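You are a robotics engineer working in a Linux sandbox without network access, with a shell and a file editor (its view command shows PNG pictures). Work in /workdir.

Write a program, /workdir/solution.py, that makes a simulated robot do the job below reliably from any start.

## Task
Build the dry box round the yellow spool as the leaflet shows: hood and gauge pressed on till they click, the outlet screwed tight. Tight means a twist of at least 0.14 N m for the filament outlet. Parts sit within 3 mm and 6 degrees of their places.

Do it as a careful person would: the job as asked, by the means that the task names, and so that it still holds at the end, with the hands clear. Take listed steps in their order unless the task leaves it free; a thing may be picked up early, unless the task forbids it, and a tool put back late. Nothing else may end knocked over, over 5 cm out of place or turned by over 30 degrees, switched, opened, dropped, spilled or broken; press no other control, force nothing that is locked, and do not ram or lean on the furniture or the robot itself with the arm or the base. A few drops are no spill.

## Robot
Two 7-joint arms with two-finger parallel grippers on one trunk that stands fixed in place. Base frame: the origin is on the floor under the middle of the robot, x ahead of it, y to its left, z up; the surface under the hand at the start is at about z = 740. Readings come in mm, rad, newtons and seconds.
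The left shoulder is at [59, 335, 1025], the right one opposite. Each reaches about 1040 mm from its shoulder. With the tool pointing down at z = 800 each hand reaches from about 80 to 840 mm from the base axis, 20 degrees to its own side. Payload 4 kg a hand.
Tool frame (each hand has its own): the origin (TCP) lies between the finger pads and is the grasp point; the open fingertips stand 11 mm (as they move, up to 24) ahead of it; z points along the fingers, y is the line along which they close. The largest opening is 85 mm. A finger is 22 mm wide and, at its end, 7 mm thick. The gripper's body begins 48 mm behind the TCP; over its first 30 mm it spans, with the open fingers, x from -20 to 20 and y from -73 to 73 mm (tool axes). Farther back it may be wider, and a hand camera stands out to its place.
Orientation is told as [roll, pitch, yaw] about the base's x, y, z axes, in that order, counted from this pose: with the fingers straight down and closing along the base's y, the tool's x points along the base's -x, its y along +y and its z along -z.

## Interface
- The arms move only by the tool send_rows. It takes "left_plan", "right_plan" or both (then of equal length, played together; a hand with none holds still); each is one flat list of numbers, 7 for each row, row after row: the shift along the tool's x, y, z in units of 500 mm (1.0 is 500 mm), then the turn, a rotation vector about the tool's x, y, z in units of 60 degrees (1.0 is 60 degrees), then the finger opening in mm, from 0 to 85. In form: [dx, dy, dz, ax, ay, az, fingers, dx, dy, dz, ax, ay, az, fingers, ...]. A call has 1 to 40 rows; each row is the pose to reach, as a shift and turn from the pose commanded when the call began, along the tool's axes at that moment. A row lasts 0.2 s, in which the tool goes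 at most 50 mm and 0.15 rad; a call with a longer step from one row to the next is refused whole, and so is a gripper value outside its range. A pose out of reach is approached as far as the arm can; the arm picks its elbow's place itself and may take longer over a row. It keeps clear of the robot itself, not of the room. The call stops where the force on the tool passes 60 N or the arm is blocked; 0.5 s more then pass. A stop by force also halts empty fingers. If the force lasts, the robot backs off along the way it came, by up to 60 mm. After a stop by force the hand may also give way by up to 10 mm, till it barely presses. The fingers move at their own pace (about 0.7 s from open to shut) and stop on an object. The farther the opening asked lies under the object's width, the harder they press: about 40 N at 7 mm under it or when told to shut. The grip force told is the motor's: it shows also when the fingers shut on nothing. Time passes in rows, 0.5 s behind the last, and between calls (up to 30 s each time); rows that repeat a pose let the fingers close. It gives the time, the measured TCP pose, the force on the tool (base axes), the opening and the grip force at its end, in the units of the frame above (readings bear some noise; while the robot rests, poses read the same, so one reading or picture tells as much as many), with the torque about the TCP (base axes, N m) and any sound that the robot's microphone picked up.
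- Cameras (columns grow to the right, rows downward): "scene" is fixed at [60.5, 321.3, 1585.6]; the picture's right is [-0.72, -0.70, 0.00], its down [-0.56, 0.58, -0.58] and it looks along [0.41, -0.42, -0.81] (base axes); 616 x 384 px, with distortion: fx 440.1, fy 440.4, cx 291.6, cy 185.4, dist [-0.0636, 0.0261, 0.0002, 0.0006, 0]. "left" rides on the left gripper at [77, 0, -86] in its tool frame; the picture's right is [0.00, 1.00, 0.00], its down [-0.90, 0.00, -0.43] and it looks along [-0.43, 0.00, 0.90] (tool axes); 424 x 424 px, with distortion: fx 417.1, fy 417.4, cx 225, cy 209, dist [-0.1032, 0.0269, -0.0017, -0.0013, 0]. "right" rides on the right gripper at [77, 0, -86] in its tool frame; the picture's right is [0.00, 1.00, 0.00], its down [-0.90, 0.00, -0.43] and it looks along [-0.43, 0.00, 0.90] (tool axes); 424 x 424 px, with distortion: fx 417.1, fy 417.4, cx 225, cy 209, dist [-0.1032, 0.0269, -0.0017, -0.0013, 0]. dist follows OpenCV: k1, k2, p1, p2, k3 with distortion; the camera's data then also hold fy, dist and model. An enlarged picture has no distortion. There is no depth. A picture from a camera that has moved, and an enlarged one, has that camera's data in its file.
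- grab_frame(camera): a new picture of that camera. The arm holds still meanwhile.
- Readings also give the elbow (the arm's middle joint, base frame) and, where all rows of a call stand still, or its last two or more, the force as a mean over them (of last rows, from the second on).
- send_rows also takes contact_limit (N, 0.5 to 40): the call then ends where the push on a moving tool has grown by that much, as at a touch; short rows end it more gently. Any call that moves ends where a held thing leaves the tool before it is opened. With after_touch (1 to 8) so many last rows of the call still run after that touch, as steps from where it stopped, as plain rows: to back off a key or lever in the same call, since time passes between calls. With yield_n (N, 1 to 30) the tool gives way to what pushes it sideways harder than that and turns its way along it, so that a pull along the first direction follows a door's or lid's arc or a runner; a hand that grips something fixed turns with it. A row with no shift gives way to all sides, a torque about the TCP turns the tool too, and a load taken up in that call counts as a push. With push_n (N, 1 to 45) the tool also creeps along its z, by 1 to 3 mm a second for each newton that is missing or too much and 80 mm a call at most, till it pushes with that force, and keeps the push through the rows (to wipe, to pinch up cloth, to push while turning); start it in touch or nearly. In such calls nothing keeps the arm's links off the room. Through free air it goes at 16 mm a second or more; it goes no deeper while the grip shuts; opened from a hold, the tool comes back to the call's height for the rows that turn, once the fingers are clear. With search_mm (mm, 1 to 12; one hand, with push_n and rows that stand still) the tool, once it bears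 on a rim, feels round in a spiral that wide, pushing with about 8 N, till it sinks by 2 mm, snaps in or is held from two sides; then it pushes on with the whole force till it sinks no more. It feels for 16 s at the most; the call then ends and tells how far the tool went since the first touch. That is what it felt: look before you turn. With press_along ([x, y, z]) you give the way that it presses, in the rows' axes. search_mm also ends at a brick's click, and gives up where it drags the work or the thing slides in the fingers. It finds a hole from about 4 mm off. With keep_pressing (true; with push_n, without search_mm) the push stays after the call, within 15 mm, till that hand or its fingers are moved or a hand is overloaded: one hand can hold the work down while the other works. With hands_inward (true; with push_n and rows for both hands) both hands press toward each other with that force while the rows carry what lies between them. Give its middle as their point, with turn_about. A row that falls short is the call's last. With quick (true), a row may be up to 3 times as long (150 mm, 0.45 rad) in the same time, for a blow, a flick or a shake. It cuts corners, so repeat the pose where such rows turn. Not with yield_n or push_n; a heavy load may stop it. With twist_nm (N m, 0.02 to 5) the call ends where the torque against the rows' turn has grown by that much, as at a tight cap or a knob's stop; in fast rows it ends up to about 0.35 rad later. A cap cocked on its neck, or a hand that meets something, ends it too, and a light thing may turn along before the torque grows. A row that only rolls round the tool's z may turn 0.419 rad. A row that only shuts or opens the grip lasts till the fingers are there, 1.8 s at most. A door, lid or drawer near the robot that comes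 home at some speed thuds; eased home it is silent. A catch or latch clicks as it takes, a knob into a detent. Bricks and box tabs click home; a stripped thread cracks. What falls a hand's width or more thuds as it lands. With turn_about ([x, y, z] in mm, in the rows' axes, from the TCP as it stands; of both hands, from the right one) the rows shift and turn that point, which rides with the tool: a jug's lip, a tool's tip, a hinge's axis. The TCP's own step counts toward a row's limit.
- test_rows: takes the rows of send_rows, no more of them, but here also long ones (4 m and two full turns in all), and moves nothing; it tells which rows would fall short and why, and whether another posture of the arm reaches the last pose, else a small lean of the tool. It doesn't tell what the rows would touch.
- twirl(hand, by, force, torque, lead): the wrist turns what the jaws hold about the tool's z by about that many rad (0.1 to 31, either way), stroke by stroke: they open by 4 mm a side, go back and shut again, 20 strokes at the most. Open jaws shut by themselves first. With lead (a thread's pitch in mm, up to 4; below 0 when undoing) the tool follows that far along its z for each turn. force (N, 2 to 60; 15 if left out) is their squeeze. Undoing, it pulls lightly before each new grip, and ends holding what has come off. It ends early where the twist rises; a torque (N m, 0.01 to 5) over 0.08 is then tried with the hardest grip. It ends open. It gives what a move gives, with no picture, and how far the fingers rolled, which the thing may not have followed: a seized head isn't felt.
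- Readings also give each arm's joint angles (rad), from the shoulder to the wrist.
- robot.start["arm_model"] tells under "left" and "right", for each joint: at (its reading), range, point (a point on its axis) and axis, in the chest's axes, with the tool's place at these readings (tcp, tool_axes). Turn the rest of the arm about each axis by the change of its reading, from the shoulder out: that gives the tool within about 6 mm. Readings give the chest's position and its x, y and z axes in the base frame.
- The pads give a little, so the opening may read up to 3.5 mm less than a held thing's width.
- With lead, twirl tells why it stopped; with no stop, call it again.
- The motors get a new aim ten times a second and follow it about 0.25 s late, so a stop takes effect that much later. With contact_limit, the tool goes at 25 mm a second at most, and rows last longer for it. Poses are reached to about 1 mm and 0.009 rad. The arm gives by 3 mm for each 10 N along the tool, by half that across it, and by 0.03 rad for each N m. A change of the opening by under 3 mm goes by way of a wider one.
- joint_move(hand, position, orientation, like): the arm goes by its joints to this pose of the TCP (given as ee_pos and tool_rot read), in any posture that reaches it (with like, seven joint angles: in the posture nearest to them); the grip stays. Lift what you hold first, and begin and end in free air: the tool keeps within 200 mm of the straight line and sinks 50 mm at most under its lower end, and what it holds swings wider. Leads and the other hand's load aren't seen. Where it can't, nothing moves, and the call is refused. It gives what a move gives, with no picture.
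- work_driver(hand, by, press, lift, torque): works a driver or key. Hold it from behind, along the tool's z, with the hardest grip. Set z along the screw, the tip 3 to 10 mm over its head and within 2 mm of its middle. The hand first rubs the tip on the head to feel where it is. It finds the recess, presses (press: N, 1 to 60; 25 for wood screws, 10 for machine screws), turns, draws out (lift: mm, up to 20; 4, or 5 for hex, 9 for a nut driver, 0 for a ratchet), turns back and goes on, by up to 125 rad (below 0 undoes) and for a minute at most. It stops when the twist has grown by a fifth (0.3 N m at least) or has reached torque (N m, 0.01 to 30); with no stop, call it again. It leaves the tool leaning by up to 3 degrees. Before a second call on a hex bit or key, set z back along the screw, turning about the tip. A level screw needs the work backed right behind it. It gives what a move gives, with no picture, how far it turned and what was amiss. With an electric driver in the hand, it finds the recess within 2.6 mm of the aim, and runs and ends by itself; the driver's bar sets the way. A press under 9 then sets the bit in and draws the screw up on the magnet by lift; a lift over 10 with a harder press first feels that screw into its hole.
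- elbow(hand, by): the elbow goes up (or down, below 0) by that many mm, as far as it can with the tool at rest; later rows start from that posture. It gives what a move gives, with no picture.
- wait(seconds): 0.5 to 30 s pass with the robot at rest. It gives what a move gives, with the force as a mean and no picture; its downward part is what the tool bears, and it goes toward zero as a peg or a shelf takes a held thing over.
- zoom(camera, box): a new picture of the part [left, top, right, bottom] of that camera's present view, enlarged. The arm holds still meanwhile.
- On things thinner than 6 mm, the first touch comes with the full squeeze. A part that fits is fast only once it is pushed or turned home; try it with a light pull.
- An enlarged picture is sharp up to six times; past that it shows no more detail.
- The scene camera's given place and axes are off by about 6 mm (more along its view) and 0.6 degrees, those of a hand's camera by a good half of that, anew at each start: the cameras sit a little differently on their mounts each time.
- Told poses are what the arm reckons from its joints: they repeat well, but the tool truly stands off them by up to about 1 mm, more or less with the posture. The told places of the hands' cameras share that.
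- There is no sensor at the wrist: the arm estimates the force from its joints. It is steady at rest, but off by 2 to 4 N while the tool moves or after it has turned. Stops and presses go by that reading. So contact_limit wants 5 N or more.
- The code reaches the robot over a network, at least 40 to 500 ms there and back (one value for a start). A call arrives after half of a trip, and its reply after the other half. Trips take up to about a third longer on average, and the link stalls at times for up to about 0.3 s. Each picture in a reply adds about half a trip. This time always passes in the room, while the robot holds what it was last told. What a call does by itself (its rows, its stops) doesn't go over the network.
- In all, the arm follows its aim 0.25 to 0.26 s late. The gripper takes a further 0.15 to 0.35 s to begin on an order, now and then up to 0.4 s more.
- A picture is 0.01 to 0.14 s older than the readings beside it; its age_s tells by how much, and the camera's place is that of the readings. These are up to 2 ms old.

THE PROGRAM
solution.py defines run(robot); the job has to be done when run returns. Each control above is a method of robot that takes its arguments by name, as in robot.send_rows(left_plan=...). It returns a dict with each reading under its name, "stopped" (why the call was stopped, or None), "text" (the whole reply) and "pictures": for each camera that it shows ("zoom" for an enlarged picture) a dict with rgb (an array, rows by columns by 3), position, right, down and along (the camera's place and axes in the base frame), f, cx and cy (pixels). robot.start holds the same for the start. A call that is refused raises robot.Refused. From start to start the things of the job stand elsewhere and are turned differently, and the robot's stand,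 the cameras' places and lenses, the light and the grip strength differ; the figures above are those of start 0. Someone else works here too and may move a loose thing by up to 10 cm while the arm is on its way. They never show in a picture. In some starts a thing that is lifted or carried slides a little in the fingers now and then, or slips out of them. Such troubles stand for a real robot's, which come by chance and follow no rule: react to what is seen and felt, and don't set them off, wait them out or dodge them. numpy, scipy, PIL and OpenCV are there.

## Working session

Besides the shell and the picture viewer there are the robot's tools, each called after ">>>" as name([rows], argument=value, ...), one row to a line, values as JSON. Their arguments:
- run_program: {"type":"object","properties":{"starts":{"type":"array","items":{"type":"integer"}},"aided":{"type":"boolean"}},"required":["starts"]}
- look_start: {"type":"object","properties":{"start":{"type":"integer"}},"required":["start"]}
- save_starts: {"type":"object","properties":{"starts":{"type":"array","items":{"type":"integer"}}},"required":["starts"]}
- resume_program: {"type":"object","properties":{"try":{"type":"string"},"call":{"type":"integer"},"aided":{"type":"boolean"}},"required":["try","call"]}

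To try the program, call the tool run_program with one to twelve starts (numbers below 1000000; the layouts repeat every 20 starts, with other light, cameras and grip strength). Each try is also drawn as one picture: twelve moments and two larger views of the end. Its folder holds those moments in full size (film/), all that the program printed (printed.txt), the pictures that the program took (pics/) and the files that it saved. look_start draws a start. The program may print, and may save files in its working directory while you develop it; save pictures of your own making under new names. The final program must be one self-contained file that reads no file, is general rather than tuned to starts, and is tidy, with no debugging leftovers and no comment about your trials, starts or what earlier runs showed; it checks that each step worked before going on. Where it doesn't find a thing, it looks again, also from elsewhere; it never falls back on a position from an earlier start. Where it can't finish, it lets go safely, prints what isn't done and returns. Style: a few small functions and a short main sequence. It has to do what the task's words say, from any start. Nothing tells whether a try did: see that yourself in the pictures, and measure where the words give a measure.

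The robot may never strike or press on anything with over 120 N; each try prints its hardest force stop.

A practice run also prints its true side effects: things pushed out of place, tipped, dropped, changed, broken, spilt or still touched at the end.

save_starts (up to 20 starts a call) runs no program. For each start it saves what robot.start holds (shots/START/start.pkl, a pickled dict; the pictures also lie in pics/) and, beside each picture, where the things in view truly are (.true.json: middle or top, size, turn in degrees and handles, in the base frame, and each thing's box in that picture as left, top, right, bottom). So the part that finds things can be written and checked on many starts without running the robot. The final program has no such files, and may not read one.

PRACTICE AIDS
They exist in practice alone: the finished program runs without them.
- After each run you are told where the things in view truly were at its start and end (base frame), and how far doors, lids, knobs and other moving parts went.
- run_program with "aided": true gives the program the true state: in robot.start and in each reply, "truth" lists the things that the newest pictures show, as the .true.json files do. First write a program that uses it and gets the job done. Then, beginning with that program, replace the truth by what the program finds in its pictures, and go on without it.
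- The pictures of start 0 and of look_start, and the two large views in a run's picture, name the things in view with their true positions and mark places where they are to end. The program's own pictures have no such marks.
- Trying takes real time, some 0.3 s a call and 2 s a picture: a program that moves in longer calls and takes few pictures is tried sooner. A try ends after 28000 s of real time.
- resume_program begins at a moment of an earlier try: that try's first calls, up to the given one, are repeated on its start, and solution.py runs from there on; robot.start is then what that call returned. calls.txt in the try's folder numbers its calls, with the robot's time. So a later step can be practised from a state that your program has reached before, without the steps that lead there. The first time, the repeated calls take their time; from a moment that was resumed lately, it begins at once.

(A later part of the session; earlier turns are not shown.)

```bash
cd /workdir; cat src/c_parts.py src/e_job.py
```

```text
# ---------------------------------------------------------------- the things

def turns(n, axis_z=0.0, pitches=(0,), rolls=(0,)):
    """Even turns about the vertical, each with these tips about a point at the given height."""
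    return [pose(z=axis_z, yaw=a, pitch=b, roll=c) @ pose(z=-axis_z)
            for a, b, c in product(np.arange(n) * 2 * PI / n, pitches, rolls)]


@dataclass
class Kind:
    size: tuple                 # length, width and height
    rest: float = 0.0           # its underside above the table, as it is laid out
    grasp: tuple = (0, 0, 0)    # where the TCP holds it
    turns: list = None          # turns that leave it the same
    width: float = 0.0          # between the pads
    release: float = 0.0        # the opening that lets it go
    over: float = 45.0          # this high above its seat it clears the work
    entry: float = 12.0         # from this high above its seat it may touch
    creep: float = 2.5          # the length of one step down from there
    click: float = 0.0          # if it clicks home: the hardest push to try, in N
    pace: float = 21.0          # how far it is carried in one row


KINDS = {
    'base': Kind((168, 84, 40)),
    'leaflet': Kind((420, 193, 265)),
    'chock': Kind((112, 64, 26)),
    'stand': Kind((36, 36, 14)),
    'pod': Kind((44, 44, 18), 0, (0, 0, 30), turns(24), 44, 52, 45, 9),
    'roller': Kind((64, 26, 26), 0, (0, 0, 32), turns(2, 13, rolls=(0, -0.22, 0.22)), 20, 27, 35, 13),
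    'spool': Kind((140, 44, 140), 7, (0, 0, 128), turns(2, 70, (0, -0.3, 0.3, -0.55, 0.55)), 44, 62, 35, 9, pace=11),
    'hood': Kind((161, 77, 200), 0, (4, 0, 202.5), turns(1), 16, 40, 176, 14, 2.5, 24),
    'gauge': Kind((45, 45, 19), 0, (0, 0, 31.5), turns(24), 45, 55, 45, 11, 1.4, 10),
    'outlet': Kind((26, 26, 31), 0, (0, 0, 32), turns(24), 26, 36, 40, 7, 1.4),
}


@dataclass
class Hold:
    """A way to take a part."""
    cost: float
    arm: Arm
    hand: np.ndarray    # the hand's pose
    grip: np.ndarray    # the part's pose in the hand
    width: float        # between the pads
    final: bool         # whether the part can be fitted from this hold, or only set aside


@dataclass(eq=False)
class Thing:
    name: str
    host: 'Thing' = None                        # what it goes onto
    seats: list = field(default_factory=list)   # its equally good places, in the host's frame
    T: np.ndarray = None                        # where it was last seen
    seat: np.ndarray = None                     # the place it has been fitted to

    @property
    def kind(self):
        return KINDS[self.name]

    def top(self, points, margin):
        """How high it reaches at each of these places, if it is widened by the margin."""
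        length, width, height = self.kind.size
        if self.name == 'leaflet':  # its origin is under its front edge, from where it leans back
            x, y = np.moveaxis(apply(inv(self.T), points)[..., :2], -1, 0)
            inside = (abs(x) < length / 2 + margin) & (y > -margin)
            return np.where(inside, TABLE + np.minimum(2 * (y + margin), height), -np.inf)
        level = pose(*self.T[:3, 3], yaw_of(self.T))
        corners = apply(inv(level) @ self.T, block(length, width, 0, height))
        local = apply(inv(level), points)[..., :2]
        inside = ((local > corners.min(0)[:2] - margin) & (local < corners.max(0)[:2] + margin)).all(-1)
        return np.where(inside, self.T[2, 3] + corners[:, 2].max(), -np.inf)


def kit():
    """The base, and the parts in the order of the leaflet."""
    base = Thing('base')
    hood = Thing('hood', base, [pose(z=10, yaw=a) for a in (0, PI)])
    return base, [
        Thing('pod', base, [pose(z=10, yaw=a + b) for a in (-PI / 2, PI / 2) for b in (0, -0.25, 0.25)]),
        *[Thing('roller', base, [pose(x, 0, 21, a) for x in (-42, 42) for a in (-PI / 2, PI / 2)]) for _ in range(2)],
        Thing('spool', base, [pose(z=32) @ turn for turn in KINDS['spool'].turns]),
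        hood,
        Thing('gauge', hood, [pose(-50, 0, 171.5, a + b) for a in (0, PI) for b in (0, -0.3, 0.3, -0.6, 0.6)]),
        Thing('outlet', hood, [pose(54.4, 0, 177, a + PI / 4) for a in (0, PI)])]


# ---------------------------------------------------------------- the job

class Job:
    def __init__(self, robot):
        self.robot = robot
        self.arms = [Arm(robot, 'left'), Arm(robot, 'right')]
        self.base, self.parts = kit()
        self.things = [self.base, *self.parts, Thing('leaflet'), Thing('chock'), Thing('stand')]

    # ---- choosing and moving

    def built(self):
        return [self.base] + [p for p in self.parts if p.seat is not None]

    def floor(self, arm, hands, opening, margin, ignore=()):
        """For each pose, the TCP's height at which the hand or its load would touch something below."""
        shape = np.concatenate(hand_blocks(opening, 4))
        if arm.load:
            length, width, height = arm.load.kind.size
            shape = np.r_[shape, apply(arm.grip, block(length, width, 0, height, n=4))]
        points = np.array([apply(H, shape) for H in hands])
        tops = [t.top(points, margin) for t in self.things if t.T is not None and t is not arm.load and t not in ignore]
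        below = np.max([np.full(points.shape[:2], TABLE + 1), *tops], axis=0)
        return (below - points[..., 2]).max(axis=1) + np.array(hands)[:, 2, 3]

    def cost(self, arm, hand, opening, ignore):
        """How awkward it is for this arm to come down to this pose."""
        stretch, twist = arm.stretch(hand), arm.twist(hand)
        crowded = sum(penalty for margin, penalty in ((2, 1000), (10, 100), (18, 40), (30, 15))
                      if self.floor(arm, [hand], opening, margin, ignore)[0] > hand[2, 3] + 0.01)
        return (1000 * (not arm.reaches(hand)) + crowded + 0.6 * max(0, stretch - 630) + 3 * max(0, 280 - stretch)
                + 100 * norm(lean_of(hand)) + 200 * max(0, 0.5 - min(twist, 2 * PI - twist))
                + 2 * abs(twist - arm.twist(arm.T)))

    def best_seat(self, arm, part, grip):
        """The cost and the pose, in the host's frame, of the handiest free seat."""
        taken = [p.seat[:3, 3] for p in self.parts if p.seat is not None and p.name == part.name]
        options = []
        for seat in part.seats:
            if all(norm(seat[:3, 3] - t) > 1 for t in taken):
                hand = part.host.T @ seat @ inv(grip)
                strokes = (0, -PI / 4, -PI / 2) if part.name == 'outlet' else (0,)
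                cost = max(self.cost(arm, hand @ pose(yaw=a), part.kind.release, [part, *self.built()]) for a in strokes)
                options.append((cost + self.later_cost(part, part.host.T @ seat), seat))
        return min(options, key=lambda o: o[0])

    def later_cost(self, part, T):
        """How far the arms would have to stretch for what goes onto this part, with it at T."""
        return sum(min(max(0, a.stretch(raised(T @ p.seats[0], 40)) - 640, a.stretch(raised(p.T, 40)) - 680) for a in self.arms)
                   for p in self.parts if p.host is part and p.T is not None)

    def free_place(self, arm, part, grip, width):
        """The cost and the pose of a place on the table where the part would stand upright and clear of the rest."""
        spots = np.array(list(product(range(320, 600, 30), range(-240, 250, 30), [TABLE + part.kind.rest])))
        others = [t for t in self.things if t.T is not None and t is not part]
        crowded = sum(penalty * (t.top(spots, margin + 0.25 * t.kind.size[2]) > 0)
                      for t in others for margin, penalty in ((35, 2000), (55, 300), (80, 60)))
        spot = spots[np.argmin(crowded + norm(spots - part.T[:3, 3], axis=1))]
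        places = [pose(*spot) @ turn for turn in turns(12)]
        return min(((self.cost(arm, T @ inv(grip), width + 12, [part]), T) for T in places), key=lambda o: o[0])

    def holds(self, part, arms, final):
        """The plain holds of a part, or the slanted and crosswise ones that get it out of a tight or fallen place."""
        kind, slants = part.kind, (0, -0.3, 0.3, -0.55, 0.55, -0.8, 0.8)
        ways = [(pose(*kind.grasp, side), kind.width) for side in ((0, PI) if part.name == 'hood' else (0,))]
        if not final and kind.size[2] < 40:
            ways = [(slant @ pose(*kind.grasp), kind.width) for slant in turns(1, 15, slants)]
            if part.name == 'roller':
                ways += [(pose(yaw=PI / 2) @ slant @ pose(z=26), 64) for slant in turns(1, 13, slants)]
        for arm, (local, width) in product(arms, ways):
            grip = inv(local)
            placing = (self.best_seat(arm, part, grip)[0] + 12 * abs(yaw_of(local)) if final else
                       self.free_place(arm, part, grip, width)[0] / 4 + 90)
            for turn in kind.turns if placing < 300 else ():
                hand = part.T @ turn @ local
                yield Hold(placing + self.cost(arm, hand, width + 17, [part]), arm, hand, grip, width, final)

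    def plan(self, part, arms):
        holds = list(self.holds(part, arms, True))
        if all(h.cost > 140 for h in holds):
            holds += self.holds(part, arms, False)
        if all(h.cost >= 1000 for h in holds):
            raise Trouble(f'no hand can take the {part.name}')
        return min(holds, key=lambda h: h.cost)

    def route(self, arm, goal):
        """The way to the goal. A load goes low and round other things; an empty hand goes over them."""
        aside = np.cross((goal - arm.aim)[:3, 3], [0, 0, 1])
        options = []
        for bow in (0, -0.1, 0.1, -0.2, 0.2, -0.35, 0.35) if arm.load else (0,):
            way = arm.sweep(goal, bow * aside)
            z = self.floor(arm, way, arm.opening, 22 if arm.load else 70) + 14
            z = np.max([z, np.r_[z[1:], z[-1]], np.r_[z[0], z[:-1]]], axis=0)
            low, high = sorted((arm.aim[2, 3], goal[2, 3]))
            z = np.maximum(np.minimum(np.maximum.accumulate(z), np.maximum.accumulate(z[::-1])[::-1]), low if arm.load else high)
            way[:, 2, 3] = z
            astray = bow and any(arm.stretch(T) < 290 or T[0, 3] < 230 or T[1, 3] > 300 or not arm.reaches(T) for T in way[3:-3])
            options.append((np.mean(z - low + 50) * (1 + 2.7 * bow ** 2) + 1000 * astray, way))
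        return min(options, key=lambda o: o[0])[1]

    def travel(self, arm, goal):
        for other in self.arms:
            if other is not arm and goal is not arm.parking and norm((other.T - other.parking)[:3, 3]) > 20:
                self.travel(other, other.parking)
        near = norm((goal - arm.aim)[:2, 3]) < 35 and abs(wrap(yaw_of(goal) - yaw_of(arm.aim))) < 0.3
        arm.go(*([] if near else self.route(arm, goal)), goal)
        if norm((arm.T - arm.leaned(goal))[:3, 3]) > 12:
            raise Trouble(f'the {arm.name} hand fell short')

    # ---- taking a part

    def approach(self, part):
        """Close in on the part, looking from high up and from near, until it is right under a hand."""
        arms, near = self.arms, False
        for _ in range(8):
            hold = self.plan(part, arms)
            x, y, z = hold.hand[:3, 3]
            self.travel(hold.arm, hold.hand @ pose(z=65) if near else pose(x, y, max(z + 130, 1000), yaw_of(hold.hand)) @ pose(x=-30))
            before = part.T
            if not self.spot(hold.arm, part, near):
                if not near:
                    self.survey([part])
                arms, near = self.arms, False
            elif norm((part.T - before)[:3, 3]) > 15:
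                arms, near = self.arms, False
            elif near:
                return self.plan(part, arms)
            else:
                arms, near = [hold.arm], True
        raise Trouble(f'the {part.name} could not be closed in on')

    def pick(self, part):
        hold = self.approach(part)
        arm, hand = hold.arm, hold.hand
        if norm((hand - arm.aim)[:3, :3]) > 0.2:
            self.travel(arm, hand @ pose(z=65))
        arm.go(hand @ pose(z=50), hand @ pose(z=24), step=8, opening=hold.width + 17)
        if arm.go(hand, step=6, contact_limit=10) and arm.T[2, 3] > hand[2, 3] + 2:
            raise Trouble(f'the fingers met something on the way to the {part.name}')
        arm.fingers(0)
        arm.load, arm.grip = part, hold.grip
        if abs(arm.width - hold.width) > 3.5:
            raise Trouble(f'the fingers missed the {part.name}')
        arm.go(raised(arm.aim, 16), step=8)
        return hold

    def set_aside(self, hold, part):
        """Stand the part upright on a free spot, to be taken afresh."""
        arm, place = hold.arm, self.free_place(hold.arm, part, hold.grip, hold.width)[1]
        self.travel(arm, raised(place, 22) @ inv(arm.grip))
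        self.lower(arm, part, place, 12)
        self.let_go(arm, part, hold.width + 12)
        self.withdraw(arm)

    # ---- fitting a part

    def line_up(self, arm, part):
        """Carry the part over its seat and measure both. Returns the seat in the host's frame."""
        for _ in range(5):
            seat = self.best_seat(arm, part, arm.grip)[1]
            hover = raised(part.host.T @ seat, part.kind.over) @ inv(arm.grip)
            self.travel(arm, self.host_view(arm, part, hover))
            self.check_grip(arm)
            before = part.host.T
            if not self.spot(arm, part.host, True):
                self.survey([part.host])
            elif norm((part.host.T - before)[:3, 3]) < 10:
                return seat
        raise Trouble(f'the {part.host.name} could not be lined up with')

    def host_view(self, arm, part, hover):
        """From where the camera sees the host past the part in the hand."""
        if part.name == 'spool':
            return max((raised(hover, 30) @ pose(y=y) for y in (-75, 75)),
                       key=lambda H: -self.cost(arm, H, 44, self.built()))
        return raised(hover, 0 if part.name == 'hood' else 35)

    def lower(self, arm, part, target, entry):
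        """Creep down until the part clicks or bears. Returns how far it stands above the target."""
        hand = target @ inv(arm.grip)
        if entry:
            arm.go(raised(hand, entry + 3), step=12)
            arm.go(raised(hand, entry))
        rest, arm.heard = arm.lift_force, []
        while True:
            arm.follow([raised(arm.aim, -part.kind.creep * k) for k in (0.5, 1, 1, 1)], pressing=True)
            proud, lag = arm.T[2, 3] - hand[2, 3], arm.T[2, 3] - arm.aim[2, 3]
            push = max(5.0, part.kind.click * (proud < 2.5))
            if 'snap' in arm.heard or arm.lift_force - rest > push or lag > 1.3 * push or proud < -8:
                return proud

    def insert(self, arm, part):
        for nudge in (0, 1, -1):
            seat = self.line_up(arm, part)
            target = part.host.T @ seat @ pose(x=nudge)
            hover = raised(target, part.kind.over)
            arm.go(raised(hover, max(0, (arm.aim @ arm.grip - hover)[2, 3])) @ inv(arm.grip), hover @ inv(arm.grip))
            if part.name == 'hood':
                arm.go(*[raised(target, z) @ inv(arm.grip) for z in (130, 90, 45)], step=15)
            self.check_grip(arm)
            proud = self.lower(arm, part, target, part.kind.entry)
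            if 'snap' in arm.heard if part.kind.click else proud < 1.6:
                return seat
            arm.go(hover @ inv(arm.grip), step=12)
        raise Trouble(f'the {part.name} does not go into its place')

    def let_go(self, arm, part, opening=None):
        arm.follow([raised(arm.aim, (arm.T - arm.aim)[2, 3] * k) for k in (0.4, 0.8)], pressing=True)
        arm.fingers(opening or part.kind.release, pressing=True)
        part.T, arm.load, arm.grip = arm.T @ arm.grip, None, np.eye(4)

    def withdraw(self, arm):
        arm.go(arm.aim @ pose(z=45), step=15)
        arm.go(raised(arm.aim, 35), opening=85)

    def click_hood_again(self, hood):
        """Take the hood by its handle where it sits, and press it home."""
        hold = self.approach(hood)
        arm = hold.arm
        arm.go(raised(hold.hand, 40), hold.hand, step=12, opening=hood.kind.release)
        arm.fingers(0)
        arm.load, arm.grip = hood, hold.grip
        for lift in (0, 6):
            self.lower(arm, hood, hood.host.T @ hood.seat, lift)
            if 'snap' in arm.heard:
                break
        self.let_go(arm, hood)
        self.withdraw(arm)
        if 'snap' not in arm.heard:
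            raise Trouble('the hood does not click again')

    def screw_tight(self, arm, part):
        """Start the thread while the outlet is still held, then twirl it until the twist stops the wrist."""
        arm.follow([raised(arm.aim @ pose(yaw=-a), -a / 4) for a in np.linspace(0, PI / 2, 13)], pressing=True)
        self.let_go(arm, part)
        for _ in range(6):
            stroke_end = part.host.T @ part.seat @ pose(z=31, yaw=-PI / 2)
            if 'pop' in arm.heard:
                self.withdraw(arm)
                self.click_hood_again(part.host)
                self.travel(arm, raised(stroke_end, 60))
                self.spot(arm, part.host, True)
                stroke_end = part.host.T @ part.seat @ pose(z=31, yaw=-PI / 2)
                arm.go(raised(stroke_end, 25), opening=38)
                arm.heard = []
            arm.go(stroke_end, step=8)
            reply = arm.read(self.robot.twirl(hand=arm.name, by=25.0, force=4.0, torque=0.18, lead=1.5))
            arm.aim = arm.T
            if 'twist' in reply['text'] and reply['fingers rolled'] < 0.3 and 'pop' not in arm.heard:
                return
        raise Trouble('the outlet does not get tight')

    def fit(self, part):
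        hold = self.pick(part)
        if not hold.final:
            self.set_aside(hold, part)
            hold = self.pick(part)
            if not hold.final:
                self.set_aside(hold, part)
                raise Trouble('it still stands awkwardly')
        arm = hold.arm
        self.check_grip(arm)
        part.seat = self.insert(arm, part)
        if part.name == 'outlet':
            self.screw_tight(arm, part)
        else:
            self.let_go(arm, part)
        self.withdraw(arm)
        self.check_seated(arm, part)

    def back_off(self):
        for arm in self.arms:
            if norm((arm.T - arm.parking)[:3, 3]) > 20:
                if arm.load:
                    arm.load.T = pose(*arm.T[:2, 3], TABLE, yaw_of(arm.T @ arm.grip))
                arm.load, arm.grip, arm.aim = None, np.eye(4), arm.T
                arm.fingers(min(85, arm.width + 14))
                self.withdraw(arm)

    def build(self, part):
        for _ in range(4):
            try:
                return self.fit(part)
            except Trouble as trouble:
                print(f'Trying the {part.name} again: {trouble}')
                part.seat = None
                self.back_off()
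        raise Trouble(f'the {part.name} is not fitted')

    def clear_hands(self):
        for arm in self.arms:
            self.travel(arm, arm.parking)


def run(robot):
    job = Job(robot)
    try:
        job.get_ready()
        for part in job.parts:
            job.build(part)
    except Trouble as trouble:
        print('Not done:', trouble)
        return
    job.clear_hands()
```

```bash
cd /workdir; cat src/d_look.py src/d_see.py src/z_aided.py
```

```text
# ---------------------------------------------------------------- how the things look

@dataclass(frozen=True)
class Colour:
    """Tones are log ratios against the wood of the table."""
    edge: tuple         # weights of red, green and blue whose sum falls off at its edge
    blueness: tuple
    redness: tuple = (-9, 9)
    lightness: tuple = (-9, 9)
    either: bool = False  # whether what lies behind it is as often lighter as darker


WHITE = Colour((-0.4, 0, 1), (0.2, 0.85), (-9, 0.1), (0.05, 9))
PALE = Colour((-0.4, 0, 1), (-0.05, 0.85), (-9, 0.07), (-0.8, 9), either=True)
SLATE = Colour((-1, 0, 0.4), (0.25, 0.85), (-9, 0.1), (-9, -0.05))
DARK = Colour((-1, 0, 0.4), (-0.25, 0.85), (-9, 0.25), (-9, -0.12))
BLACK = Colour((-0.5, -0.5, 0), (-9, 9), (-9, 0.3), (-9, -0.1))
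ORANGE = Colour((1, 0, -1), (-9, -0.35), (0.12, 0.75))
RED = Colour((1, -1, 0), (-9, 9), (0.42, 9))
BLUE = Colour((-1, 0, 1), (0.58, 9))
YELLOW = Colour((0, 1, -1), (-9, -0.45), (-9, 0.22))
BRASS = Colour((1, 0, -0.5), (-9, 9), (-9, 0.4), (-0.7, 9))
HOLE = Colour((-0.3, -0.3, -0.3), (-9, 9))


@dataclass
class Mark:
    """A convex piece of a thing. One without a colour only hides the others."""
    colour: Colour
    points: np.ndarray


@dataclass
class Look:
    marks: list
    patch: tuple            # the middle of the patch of colour that gives the thing away
    radius: float           # of that patch
    colours: tuple          # of that patch
    headings: np.ndarray    # the yaws to try
    tilts: tuple = ()       # how it may lie when it has fallen, rolled about its x axis
    face: str = ''          # what is printed on its top
    hollow: float = 0.0     # the share of the patch's radius that is a hole
    loose: bool = True      # whether it is carried, and so may come to lie anyhow

    @property
    def middle(self):
        points = np.concatenate([m.points for m in self.marks])
        return (points.min(0) + points.max(0)) / 2

    def lowest(self, T):
        return min(apply(T, m.points)[:, 2].min() for m in self.marks)


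def yaws(n, span):
    return np.arange(n) * span / n


FORKS = [block(18, 6, 10, 40, x, y) for x in (-42, 42) for y in (-29, 29)]
HANDLE = block(35, 15.8, 175.5, 199.4, 4.5)
FALLEN = (0.4, 0.75, 1.15, PI / 2, PI)
LOOKS = {
    'base': Look([Mark(DARK, np.r_[block(167.5, 82.8, 1.2, 9), block(165.5, 80.8, 0, 10)]), *[Mark(None, b) for b in (block(154, 70, 10, 19), *FORKS)]],
                 (0, 0, 10), 80, (SLATE,), yaws(48, PI), loose=False),
    'stand': Look([Mark(BLACK, disc(9, 14))], (0, 0, 14), 5, (BLACK,), [0], loose=False),
    'pod': Look([Mark(PALE, disc(43.7, 15, 18)), Mark(ORANGE, disc(43.6, 2.2, 15))],
                (0, 0, 12), 22, (WHITE, ORANGE), [0], FALLEN, 'dots'),
    'roller': Look([*[Mark(RED, wheel(25.8, 13, 24.3 * s, 25 * s)) for s in (-1, 1)], Mark(RED, wheel(19.7, 13, -24.3, 24.3)),
                    *[Mark(None, wheel(8, 13, 25 * s, 32 * s)) for s in (-1, 1)]], (0, 0, 13), 25, (RED,), yaws(18, PI)),
    'spool': Look([*[Mark(BLACK, wheel(140, 70, 19.8 * s, 22.3 * s)[:, [1, 0, 2]]) for s in (-1, 1)],
                   Mark(YELLOW, wheel(123, 70, -19.8, 19.8)[:, [1, 0, 2]])], (0, 0, 90), 55, (YELLOW,), yaws(36, PI)),
    'hood': Look([Mark(WHITE, disc(48.8, 175.5, 178, x=-50)), Mark(BRASS, disc(21.5, 175.5, 178.8, x=54.6)), Mark(BLACK, HANDLE),
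                  Mark(HOLE, disc(40.5, 178, x=-50)), Mark(HOLE, disc(11, 178.8, x=54.6))],
                 (-50, 0, 178), 25, (WHITE,), yaws(72, 2 * PI), hollow=0.72),
    'gauge': Look([Mark(PALE, np.r_[disc(45.1, 8.5, 18.6), disc(44.4, 19)]), Mark(PALE, disc(38, 0.7, 8.5))],
                  (0, 0, 12), 22, (WHITE,), [0], FALLEN, 'digits'),
    'outlet': Look([Mark(BLUE, disc(26.1, 8.9, 19.8)), Mark(BLACK, disc(10.2, 27, 29.8)), Mark(None, disc(11, 19.8, 26)),
                    Mark(BRASS, disc(8.5, 0, 8.9))], (0, 0, 14), 13, (BLUE,), [0], (0.75, PI / 2, 2.35, PI)),
}


# ---------------------------------------------------------------- pictures

CAMERA = pose(-77, 0, 87, PI / 2, 0, PI - 0.4451)  # in the hand's frame: x right, y down, z along the view
import os; EITHER=os.environ.get('EITHER')
GOOD, FAIR = 0.72, 0.45  # likenesses that end a search, and that are the least to go by


def hull(pixels):
    return cv2.convexHull(pixels.astype(np.float32), returnPoints=False)[:, 0]


def sample(image, pixels, outside=0.0):
    return map_coordinates(image, [pixels[..., 1], pixels[..., 0]], order=1, cval=outside)


def grid(xs, ys, zs):
    return np.stack(np.meshgrid(xs, ys, zs, indexing='ij'), axis=-1).squeeze()


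class View:
    """A picture from a hand's camera, and where things fall in it."""

    def __init__(self, picture, hand, mount, wood):
        self.rgb = cv2.GaussianBlur((picture['rgb'] / wood).astype(np.float32), (0, 0), 0.7)
        self.logs = np.log(self.rgb + 0.03)
        self.tones = self.logs @ np.float32([[-1, 1, 0], [0, -1, 1], [1, 0, 0]])
        self.f, self.centre = picture['f'], np.array([picture['cx'], picture['cy']])
        self.hand, self.camera = hand, hand @ mount
        self.to_camera, self.eye = inv(self.camera), self.camera[:3, 3]
        self.hidden, self.maps = np.zeros(self.rgb.shape[:2], np.float32), {}

    def project(self, points):
        q = apply(self.to_camera, points)
        return self.f * q[..., :2] / np.maximum(q[..., 2:], 5) + self.centre

    def scale(self, point):
        """Pixels to a mm at this place."""
        return self.f / norm(point - self.eye)

    def hide(self, T, solids):
        for points in solids:
            u = np.clip(self.project(apply(T, points)), -4000, 4000)
            cv2.fillConvexPoly(self.hidden, np.round(u[hull(u)]).astype(np.int32), 1.0)

    def map(self, colour):
        """How well each pixel fits the colour, and its shade, which falls off at that colour's edges."""
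        if colour not in self.maps:
            low, high = np.float32([colour.blueness, colour.redness, colour.lightness]).T
            fit = np.clip(np.minimum(self.tones - low, high - self.tones) / 0.14 + 0.5, 0, 1).prod(axis=-1)
            self.maps[colour] = fit, self.logs @ np.float32(colour.edge)
        return self.maps[colour]

    def outline(self, points, spacing):
        """Places along the outline of a convex solid, their pixels, and the outward normals in the picture."""
        u = self.project(points)
        a = hull(u)
        b = np.roll(a, -1)
        side = u[b] - u[a]
        length = norm(side, axis=1) + 1e-9
        end = np.cumsum(length)
        s = np.arange(0, end[-1], max(min(spacing, end[-1] / 12), end[-1] / 500))
        k = np.searchsorted(end, s)
        t = ((end[k] - s) / length[k])[:, None]
        places = points[a[k]] * t + points[b[k]] * (1 - t)
        return places, self.project(places), side[k, ::-1] * [1, -1] / length[k, None]

    def outlines(self, T, marks, reach):
        """The marks' outlines, without what a nearer mark hides or what has the same colour right behind it."""
        marks = sorted(marks, key=lambda m: -norm(apply(T, m.points.mean(0)) - self.eye))
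        lines = [self.outline(apply(T, m.points), 1.5 * reach) for m in marks]
        for i, (mark, (places, u, normals)) in enumerate(zip(marks, lines)):
            if mark.colour:
                free, sides = np.ones(len(u), bool), np.array([u - reach * normals, u + 1.5 * normals])
                for k, (other, (_, v, out)) in enumerate(zip(marks, lines)):
                    inner, outer = (sides @ out.T - (v * out).sum(1)).max(-1) < 0.5
                    if k < i:
                        free[outer] = other.colour not in (None, mark.colour)
                    elif k > i:
                        free[inner | outer] = False
                yield mark.colour, places[free], u[free], normals[free]

    def likeness(self, T, marks, shifts, tolerance):
        """For each shift of the marks, the share of their outlines that has its colour within and an edge across."""
        reach = max(1.7, tolerance * self.scale(apply(T, marks[0].points.mean(0))))
        hits, count = 0.0, 1.0
        for colour, places, _, normals in self.outlines(T, marks, reach):
            (fit, shade), u = self.map(colour), self.project(places + shifts[:, None])
            inner, outer, seen = u - reach * normals, u + reach * normals, 1 - sample(self.hidden, u, 1)
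            contrast = np.clip((sample(shade, inner, -9) - sample(shade, outer, 9)) / 0.25, 0, 1)
            hits, count = hits + (sample(fit, inner) * contrast * seen).sum(1), count + (0.4 + 0.6 * seen).sum(1)
        return hits / count

    def match(self, poses, marks, shifts, tolerance):
        """The likeliest of these poses, each with each of the shifts."""
        scores = np.array([self.likeness(T, marks, shifts, tolerance) for T in poses])
        i, k = np.unravel_index(scores.argmax(), scores.shape)
        return pose(*shifts[k]) @ poses[i], scores[i, k]

    def edges(self, T, marks, reach):
        """Look across the marks' outlines for their edges: places, normals, offsets in pixels, contrasts."""
        found, steps = [], np.arange(-reach - 1.5, reach + 1.6, 0.5)
        for colour, places, u, normals in self.outlines(T, marks, 2):
            across, i = u[:, None] + normals[:, None] * steps[:, None], np.arange(len(u))
            values = np.dstack([sample(self.rgb[..., c], across, np.nan) for c in range(3)])
            change = np.nan_to_num(values[:, :-4] - values[:, 4:]) * (sample(self.hidden, across[:, 2:-2], 1) < 0.01)[..., None]
            fall = 0.6 * norm(change, axis=-1) if colour.either or EITHER else change @ colour.edge
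            k = np.clip(np.argmax(fall * np.exp(-(steps[2:-2] / reach) ** 2), axis=1), 1, len(steps) - 6)
            a, b, c = fall[i, k - 1], fall[i, k], fall[i, k + 1]
            offsets = steps[k + 2] + 0.25 * np.clip((a - c) / np.minimum(a - 2 * b + c, -1e-6), -3, 3)
            contrasts, seen = np.maximum(b, 0) * (b > 0.97 * np.maximum(a, c)), sample(self.hidden, u, 1) < 0.01
            found.append([v[seen] for v in (places, normals, offsets, contrasts)])
        return [np.concatenate(v) for v in zip(*found)]

    def face_fits(self, T, printed):
        """Whether the end of a round part that shows has this print on it, if it is the top, and none, if not."""
        sight = apply(inv(T), self.eye)
        if not printed or abs(sight[2] - 9) < 0.55 * norm(sight):
            return True
        u = self.project(apply(T, grid(*[np.arange(-11, 11.1, 0.5)] * 2, 18.5 * (sight[2] > 0))))
        redness, lightness = sample(self.tones[..., 1], u), sample(self.tones[..., 2], u)
        dots = np.mean(redness > np.median(redness) + 0.08) > 0.06
        digits = np.mean(lightness < np.median(lightness) - 0.2) > 0.03
        return ('dots' if dots else 'digits' if digits else '') == (printed if sight[2] > 0 else '')


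def refine(views, T, marks, frame, slack, reaches):
    """Move the marks from this pose onto their edges; the slack tells how freely along and about each axis of the frame.

    Returns the share of the outlines that then lies on edges, in the direction where it is least, and the new pose.
    """
    state, local, prior = np.zeros(6), inv(frame) @ T, 1 / np.square(slack)
    for reach in np.repeat(reaches, 2):
        found = []
        for view in views:
            radius = max(2.0, reach * view.scale(frame[:3, 3]))
            places, normals, offsets, contrasts = view.edges(T, marks, radius)
            q = apply(view.to_camera, places)
            pull = np.c_[normals, -(normals * q[:, :2]).sum(1) / q[:, 2]] * view.f / q[:, 2:] @ (view.to_camera @ frame)[:3, :3]
            rows = np.c_[pull, np.cross(apply(inv(frame), places) - state[:3], pull)]
            found.append((rows / radius * 4, offsets / radius * 4, contrasts ** 2 / (contrasts ** 2 + 0.001), normals))
        J, e, sure, normals = map(np.concatenate, zip(*found))
        step = np.zeros(6)
        for _ in range(6):
            W = J.T * (0.2 * sure / (1 + (e - J @ step) ** 2) ** 2)
            step = np.linalg.solve(W @ J + np.diag(prior), W @ e - prior * state)
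        state += step
        T = frame @ pose(*state[:3]) @ turned(local, state[3:], np.zeros(3))
    facing = (normals @ [[1, 0.71, 0, -0.71], [0, 0.71, 1, 0.71]]) ** 2
    return min(sure * (abs(e - J @ step) < 2.5) @ facing / (facing.sum(0) + 6)), T


def settle(view, T, look):
    """Fit a thing at rest: on the level where it is thought to be, or else free in height and tilt. Returns likeness and pose."""
    frame, best = pose(*apply(T, np.array(look.patch))), None
    for slack in ([8, 8, 1e-3, 1e-4, 1e-4, 0.2], [8, 8, 15, 0.3, 0.3, 0.2])[:1 + look.loose]:
        T = refine([view], T, look.marks, frame, slack, (5, 2.5, 1.2, 0.6))[1]
        score = view.likeness(T, look.marks, np.zeros((1, 3)), 0.8)[0]
        if best is None or look.lowest(T) > TABLE - 4 and score > best[0] + 0.15 * (norm(lean_of(best[1])) < 0.1):
            best = score, T
    return best


def patches(view, look, height):
    """The places at this height that have the thing's colours in them and not round them, the clearest first."""
    step = max(look.radius / 8, 1.5)
    places = grid(np.arange(180, 880, step), np.arange(-620, 420, step), height)
    fit = np.max([view.map(c)[0] for c in look.colours], axis=0) * (1 - view.hidden)
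    radii = norm(grid(*[np.arange(-12, 13) * step] * 2, 0), axis=-1) / look.radius
    inner, outer = (radii >= look.hollow) & (radii < 1), (radii > 1.15) & (radii < 1.5)
    response = cv2.filter2D(sample(fit, view.project(places)), -1, inner / inner.sum() - outer / outer.sum())
    peaks = (response == cv2.dilate(response, np.ones((13, 13)))) & (response > 0.08)
    return places[peaks][np.argsort(-response[peaks])]


def search(view, look, level, tilts, allowed):
    """Look for a thing that lies on this level with one of these tilts. Yields likenesses and poses."""
    tolerance = 2 + look.radius / 40
    lies = [pose(yaw=a, roll=tilt) for tilt in tilts for a in (yaws(20, 2 * PI) if 0 < tilt < PI else look.headings)]
    lies = [raised(L, level - (look.lowest(L) if L[2, 2] < 1 else 0)) for L in lies]
    span = np.arange(-3, 3.1) * tolerance * 1.3 if look.radius < 40 else np.arange(-7, 7.1) * tolerance * 1.3
    places = patches(view, look, apply(lies[0], np.array(look.patch))[2])
    for place in [p for p in places if allowed(p)][:5]:
        middles = [apply(L, np.array(look.patch)) for L in lies]
        poses = [pose(*(view.eye + (place - view.eye) * (m - view.eye)[2] / (place - view.eye)[2] - m)) @ L for L, m in zip(lies, middles)]
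        T, score = view.match(poses, look.marks, grid(span, span, 0).reshape(-1, 3), tolerance)
        if score > 0.3:
            yield settle(view, T, look)


def fit_in_hand(view, T, look):
    """Fit a held part: where it was in the fingers, or else slid, or else turned between them. Returns share and pose."""
    middle, axes, fine = apply(T, look.middle), view.hand[:3, :3], max(0.5, look.radius / 40)
    frame, aside = pose(*middle - view.hand[:3, 3]) @ view.hand, view.camera[:3, 1]
    share, firm = refine([view], T, look.marks, frame, [1.5, 0.3, 0.2, 0.004, 0.002, 0.004], (2, 1, fine))
    options = [(share + 0.1 * (norm(apply(firm, look.middle) - middle) < 2), firm)]
    for shift, pitch in product((-10, -5, 0, 5, 10), (0, -0.2, 0.2)) if options[0][0] < 0.85 else ():
        start, slack = pose(*shift * aside) @ turned(T, pitch * axes[:, 1], middle), [8, 0.3, 8, 0.004, abs(pitch) + 0.002, 0.004]
        share, slid = refine([view], start, look.marks, frame, slack, (4, 2, 1, fine))
        options.append((share - 0.5 * abs(pitch), slid))
    return max(options, key=lambda o: o[0])




# ================================================================ development hooks
import pickle, time, traceback
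ANOM = Rotation.from_matrix([[0, 1, 0], [-.9026, 0, -.4305], [-.4305, 0, .9026]]).as_matrix()
NAMES = {'base': 'dry box base', 'pod': 'desiccant pod', 'roller': 'spool roller', 'spool': 'small filament spool', 'hood': 'dry box hood',
         'gauge': 'humidity gauge', 'outlet': 'filament outlet', 'leaflet': 'dry box leaflet', 'chock': 'spool chock', 'stand': 'outlet stand'}
DATA, LOG, TRUTH, JL = [], [], {}, []
np.set_printoptions(suppress=True, linewidth=200)
def log(*a): LOG.append(' '.join(str(x) for x in a))
def true_pose(name, t):
    h = {'roller': 13, 'outlet': 14, 'leaflet': 133}.get(name, KINDS[name].size[2] / 2); yaw = np.radians(t['yaw'])
    if name == 'roller' and t['centre'][2] < 760: yaw += PI / 2
    if name in ('pod', 'gauge', 'outlet'): yaw = 0
    T = pose(*t['centre'][:2], t['centre'][2] - h, yaw)
    return T @ pose(y=-96) if name == 'leaflet' else T
def snap(job, arm, tag, thing=None, box=(0, 0, 424, 424)):
    o = job.robot.zoom(camera=arm.name, box=[int(b) for b in box]); p = o['pictures']['zoom']
    DATA.append(dict(tag=tag, name=thing and thing.name, guess=thing and thing.T, hand=arm.name, T=arm.T, width=arm.width, load=arm.load and arm.load.name,
                     grip=arm.grip, pic=p, truth=o['truth'], box=box, time=job.robot.now))
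    for n, full in NAMES.items():
        ts = [t for t in o['truth'] if t['name'] == full]
        if ts and n != 'roller' and not (arm.load and arm.load.name == n) and tag != 'seated':
            if n in TRUTH and norm(np.subtract(TRUTH[n]['centre'], ts[0]['centre'])) > 4 and [x for x in job.things if x.name == n][0].seat is None: log('   MOVED', n, TRUTH[n]['centre'], ts[0]['centre'], ts[0]['yaw'], ts[0]['tilt'], 'seen at', tag, job.robot.now)
        if ts: TRUTH[n] = ts[0]
    return o['truth']
def window(arm, pts, margin):
    R = arm.T[:3, :3] * TO_TOOL; C = arm.T[:3, 3] + R @ [77, 0, -87]; q = (pts - C) @ (ANOM @ R.T).T
    u = q[:, :2] / q[:, 2:] * 400 + [218, 210]; m = margin / q[:, 2].mean() * 400
    lo, hi = np.clip(u.min(0) - m, 0, 424), np.clip(u.max(0) + m, 0, 424); r = np.clip((hi - lo).max() / 2, 36, 212); c = np.clip((lo + hi) / 2, r, 424 - r)
    return [*(c - r), *(c + r)]
def nearest(job, thing, truth, T):
    c = [true_pose(thing.name, t) for t in truth if t['name'] == NAMES[thing.name]]
    if thing.name == 'roller' and T is not None and T[2, 3] < 745: c = [x for x in c if x[2, 3] < 745]
    return min(c, key=lambda x: norm((x - T)[:3, 3])) if c else None
def spot(job, arm, thing, near):
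    l, w, h = thing.kind.size
    truth = snap(job, arm, 'near' if near else 'far', thing, window(arm, apply(thing.T, block(l, w, 0, h)), 18) if near else (0, 0, 424, 424))
    if arm.load and arm.load.name in ('gauge', 'outlet'): snap(job, arm, 'seat', thing, window(arm, apply(thing.T @ arm.load.seats[0], disc(arm.load.kind.size[0], 5)), 15))
    T = nearest(job, thing, truth, thing.T)
    if T is None or norm((T - thing.T)[:3, 3]) > 130: return False
    t = min([t for t in truth if t['name'] == NAMES[thing.name]], key=lambda t: norm(t['centre'] - T[:3, 3]))
    if abs(t['tilt'] - 90 * (thing.name in ('roller', 'spool'))) > 20: log('FALLEN', t); fallen(job, arm, thing, T); raise SystemError('fallen')
    if norm((T - thing.T)[:3, 3]) > 4: log('   shifted', thing.name, (T - thing.T)[:3, 3], 'near' if near else 'far')
    thing.T = T
    return True
def fallen(job, arm, thing, T):
    thing.T = raised(T, 740 - T[2, 3]); l, w, h = thing.kind.size
    for z in (1000, max(850, 780 + h)):
        job.travel(arm, pose(*T[:2, 3], z, arm.azimuth(T) + 2.2)); snap(job, arm, 'fallen', thing)
    snap(job, arm, 'fallen', thing, window(arm, apply(thing.T, block(l, w, 0, h)), 18))
def check_grip(job, arm):
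    part = arm.load; l, w, h = part.kind.size; part.T = arm.T @ arm.grip
    truth = snap(job, arm, 'held', part, (0, 0, 424, 424) if part.name in ('hood', 'spool') else window(arm, apply(part.T, block(l, w, 0, h)), 10))
    ts = [t for t in truth if t['name'] == NAMES[part.name]]
    t = min(ts, key=lambda t: norm(t['centre'] - part.T[:3, 3])) if ts else None
    h = {'roller': 13, 'outlet': 14}.get(part.name, h / 2)
    d = t and apply(inv(arm.T), np.array(t['centre'])) - apply(arm.grip, np.array([0, 0, h]))
    log('  held', part.name, 'w', arm.width, t and np.round(d, 1), t and t['tilt'], 'z', round(arm.T[2, 3]), 't', job.robot.now)
    if abs(arm.width - part.kind.width) > 3: part.T = raised(part.T, 740 + part.kind.rest - part.T[2, 3]); raise Trouble(f'lost the {part.name}')
    if t and norm(d) > 1.6: arm.grip = pose(*(d * (abs(d) > 1.2))) @ arm.grip; log('   SLID', part.name, np.round(d, 1), t['tilt'])
def check_seated(job, arm, part):
    truth = snap(job, arm, 'seated', part)
    snap(job, arm, 'seated', part, window(arm, apply(part.T, block(*part.kind.size[:2], 0, part.kind.size[2])), 12))
    host = nearest(job, part.host, truth, part.host.T); T = nearest(job, part, truth, part.T)
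    log('SEATED', part.name, np.round((inv(host) @ T)[:3, 3], 1), arm.heard, 't', job.robot.now); part.host.T = host
    if part.name == 'hood': part.T = T
def survey(job, things=None):
    for y, yaw in ((170, 0.1), (330, -0.7)):
        for arm in job.arms:
            arm.go(pose(290, y * arm.side, 1190, yaw * arm.side))
            truth = snap(job, arm, 'survey') + [t for t in job.robot.start['truth'] if 'leaflet' in t['name']]
            if not things: [snap(job, arm, 'fingers', None, b) for b in ((0, 264, 160, 424), (264, 264, 424, 424))]
            for n in NAMES:
                for t in [t for t in truth if t['name'] == NAMES[n]]:
                    T = true_pose(n, t); same = [x for x in (things or job.things) if x.name == n]
                    free = [x for x in same if x.T is None or things and n != 'roller']
                    if free and all(x.T is None or norm((x.T - T)[:3, 3]) > 5 for x in same): free[0].T = T
    log('survey', [(t.name, t.T is not None) for t in job.things if t.T is None])
def get_ready(job):
    for arm in job.arms:
        [snap(job, arm, 'fingers', None, b) for b in ((0, 264, 160, 424), (264, 264, 424, 424))]
        arm.go(raised(arm.aim, max(0, 1070 - arm.T[2, 3])))
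        arm.swing_to(pose(400, 260 * arm.side, 1100, 0.2 * arm.side))
    survey(job)
Job.spot, Job.check_grip, Job.check_seated, Job.survey, Job.get_ready = spot, check_grip, check_seated, survey, get_ready
def traced(cls, name, show):
    f = getattr(cls, name)
    def g(self, *a, **k):
        out = f(self, *a, **k); show(self, a, out); return out
    setattr(cls, name, g)
traced(Job, 'lower', lambda j, a, o: log('  lower', a[1].name, a[0].name, 'proud', round(o, 1), 'F', a[0].lift_force, 'lag', np.round((a[0].T - a[0].aim)[:3, 3], 1), a[0].heard, 'stretch', round(a[0].stretch(a[0].T))))
traced(Job, 'approach', lambda j, a, o: log('PICK', a[0].name, o.arm.name, np.round(o.hand[:3, 3]), 'twist', round(o.arm.twist(o.hand), 2), 'lean', round(norm(lean_of(o.hand)), 2), 'cost', round(o.cost), o.final, 't', j.robot.now))
class Spy:
    def __init__(s, robot): s.r = robot; s.start = robot.start; s.Refused = robot.Refused; s.now = 0; s.n = 0
    def __getattr__(s, name):
        def f(**k):
            o = getattr(s.r, name)(**k); s.now = o.get('time', s.now); s.n += 1
            odd = [l[:110] for l in o['text'].split('\n') if not l.startswith(('time', 'left_', 'right_', 'chest', 'stops so', 'strokes')) and 'joints allow' not in l]
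            if name != 'zoom':
                h = 'left' if 'left' in str(k) else 'right'; JL.append(f"{s.n} {name[:5]} {h[0]} {np.round(o[h + '_ee_pos']).astype(int)} {np.round(o[h + '_tool_rot'], 2)} q {np.round(o[h + '_joint angles'], 2)} {np.round(o.get(h + '_elbow', 0)).astype(int)}")
            if name != 'zoom' and odd: log('     ', s.n, name, odd, s.now, o['left_ee_pos'] if 'left' in str(k) else o['right_ee_pos'])
            return o
        return f
_run = run
def run(robot):
    t0 = time.time()
    try: _run(Spy(robot))
    except SystemError: print('fallen')
    except Exception: traceback.print_exc()
    finally:
        pickle.dump(DATA, open('data.pkl', 'wb')); open('log.txt', 'w').write('\n'.join(LOG) + '\n'); open('joints.txt', 'w').write('\n'.join(JL) + '\n'); print('real', round(time.time() - t0), 'pics', len(DATA))
```

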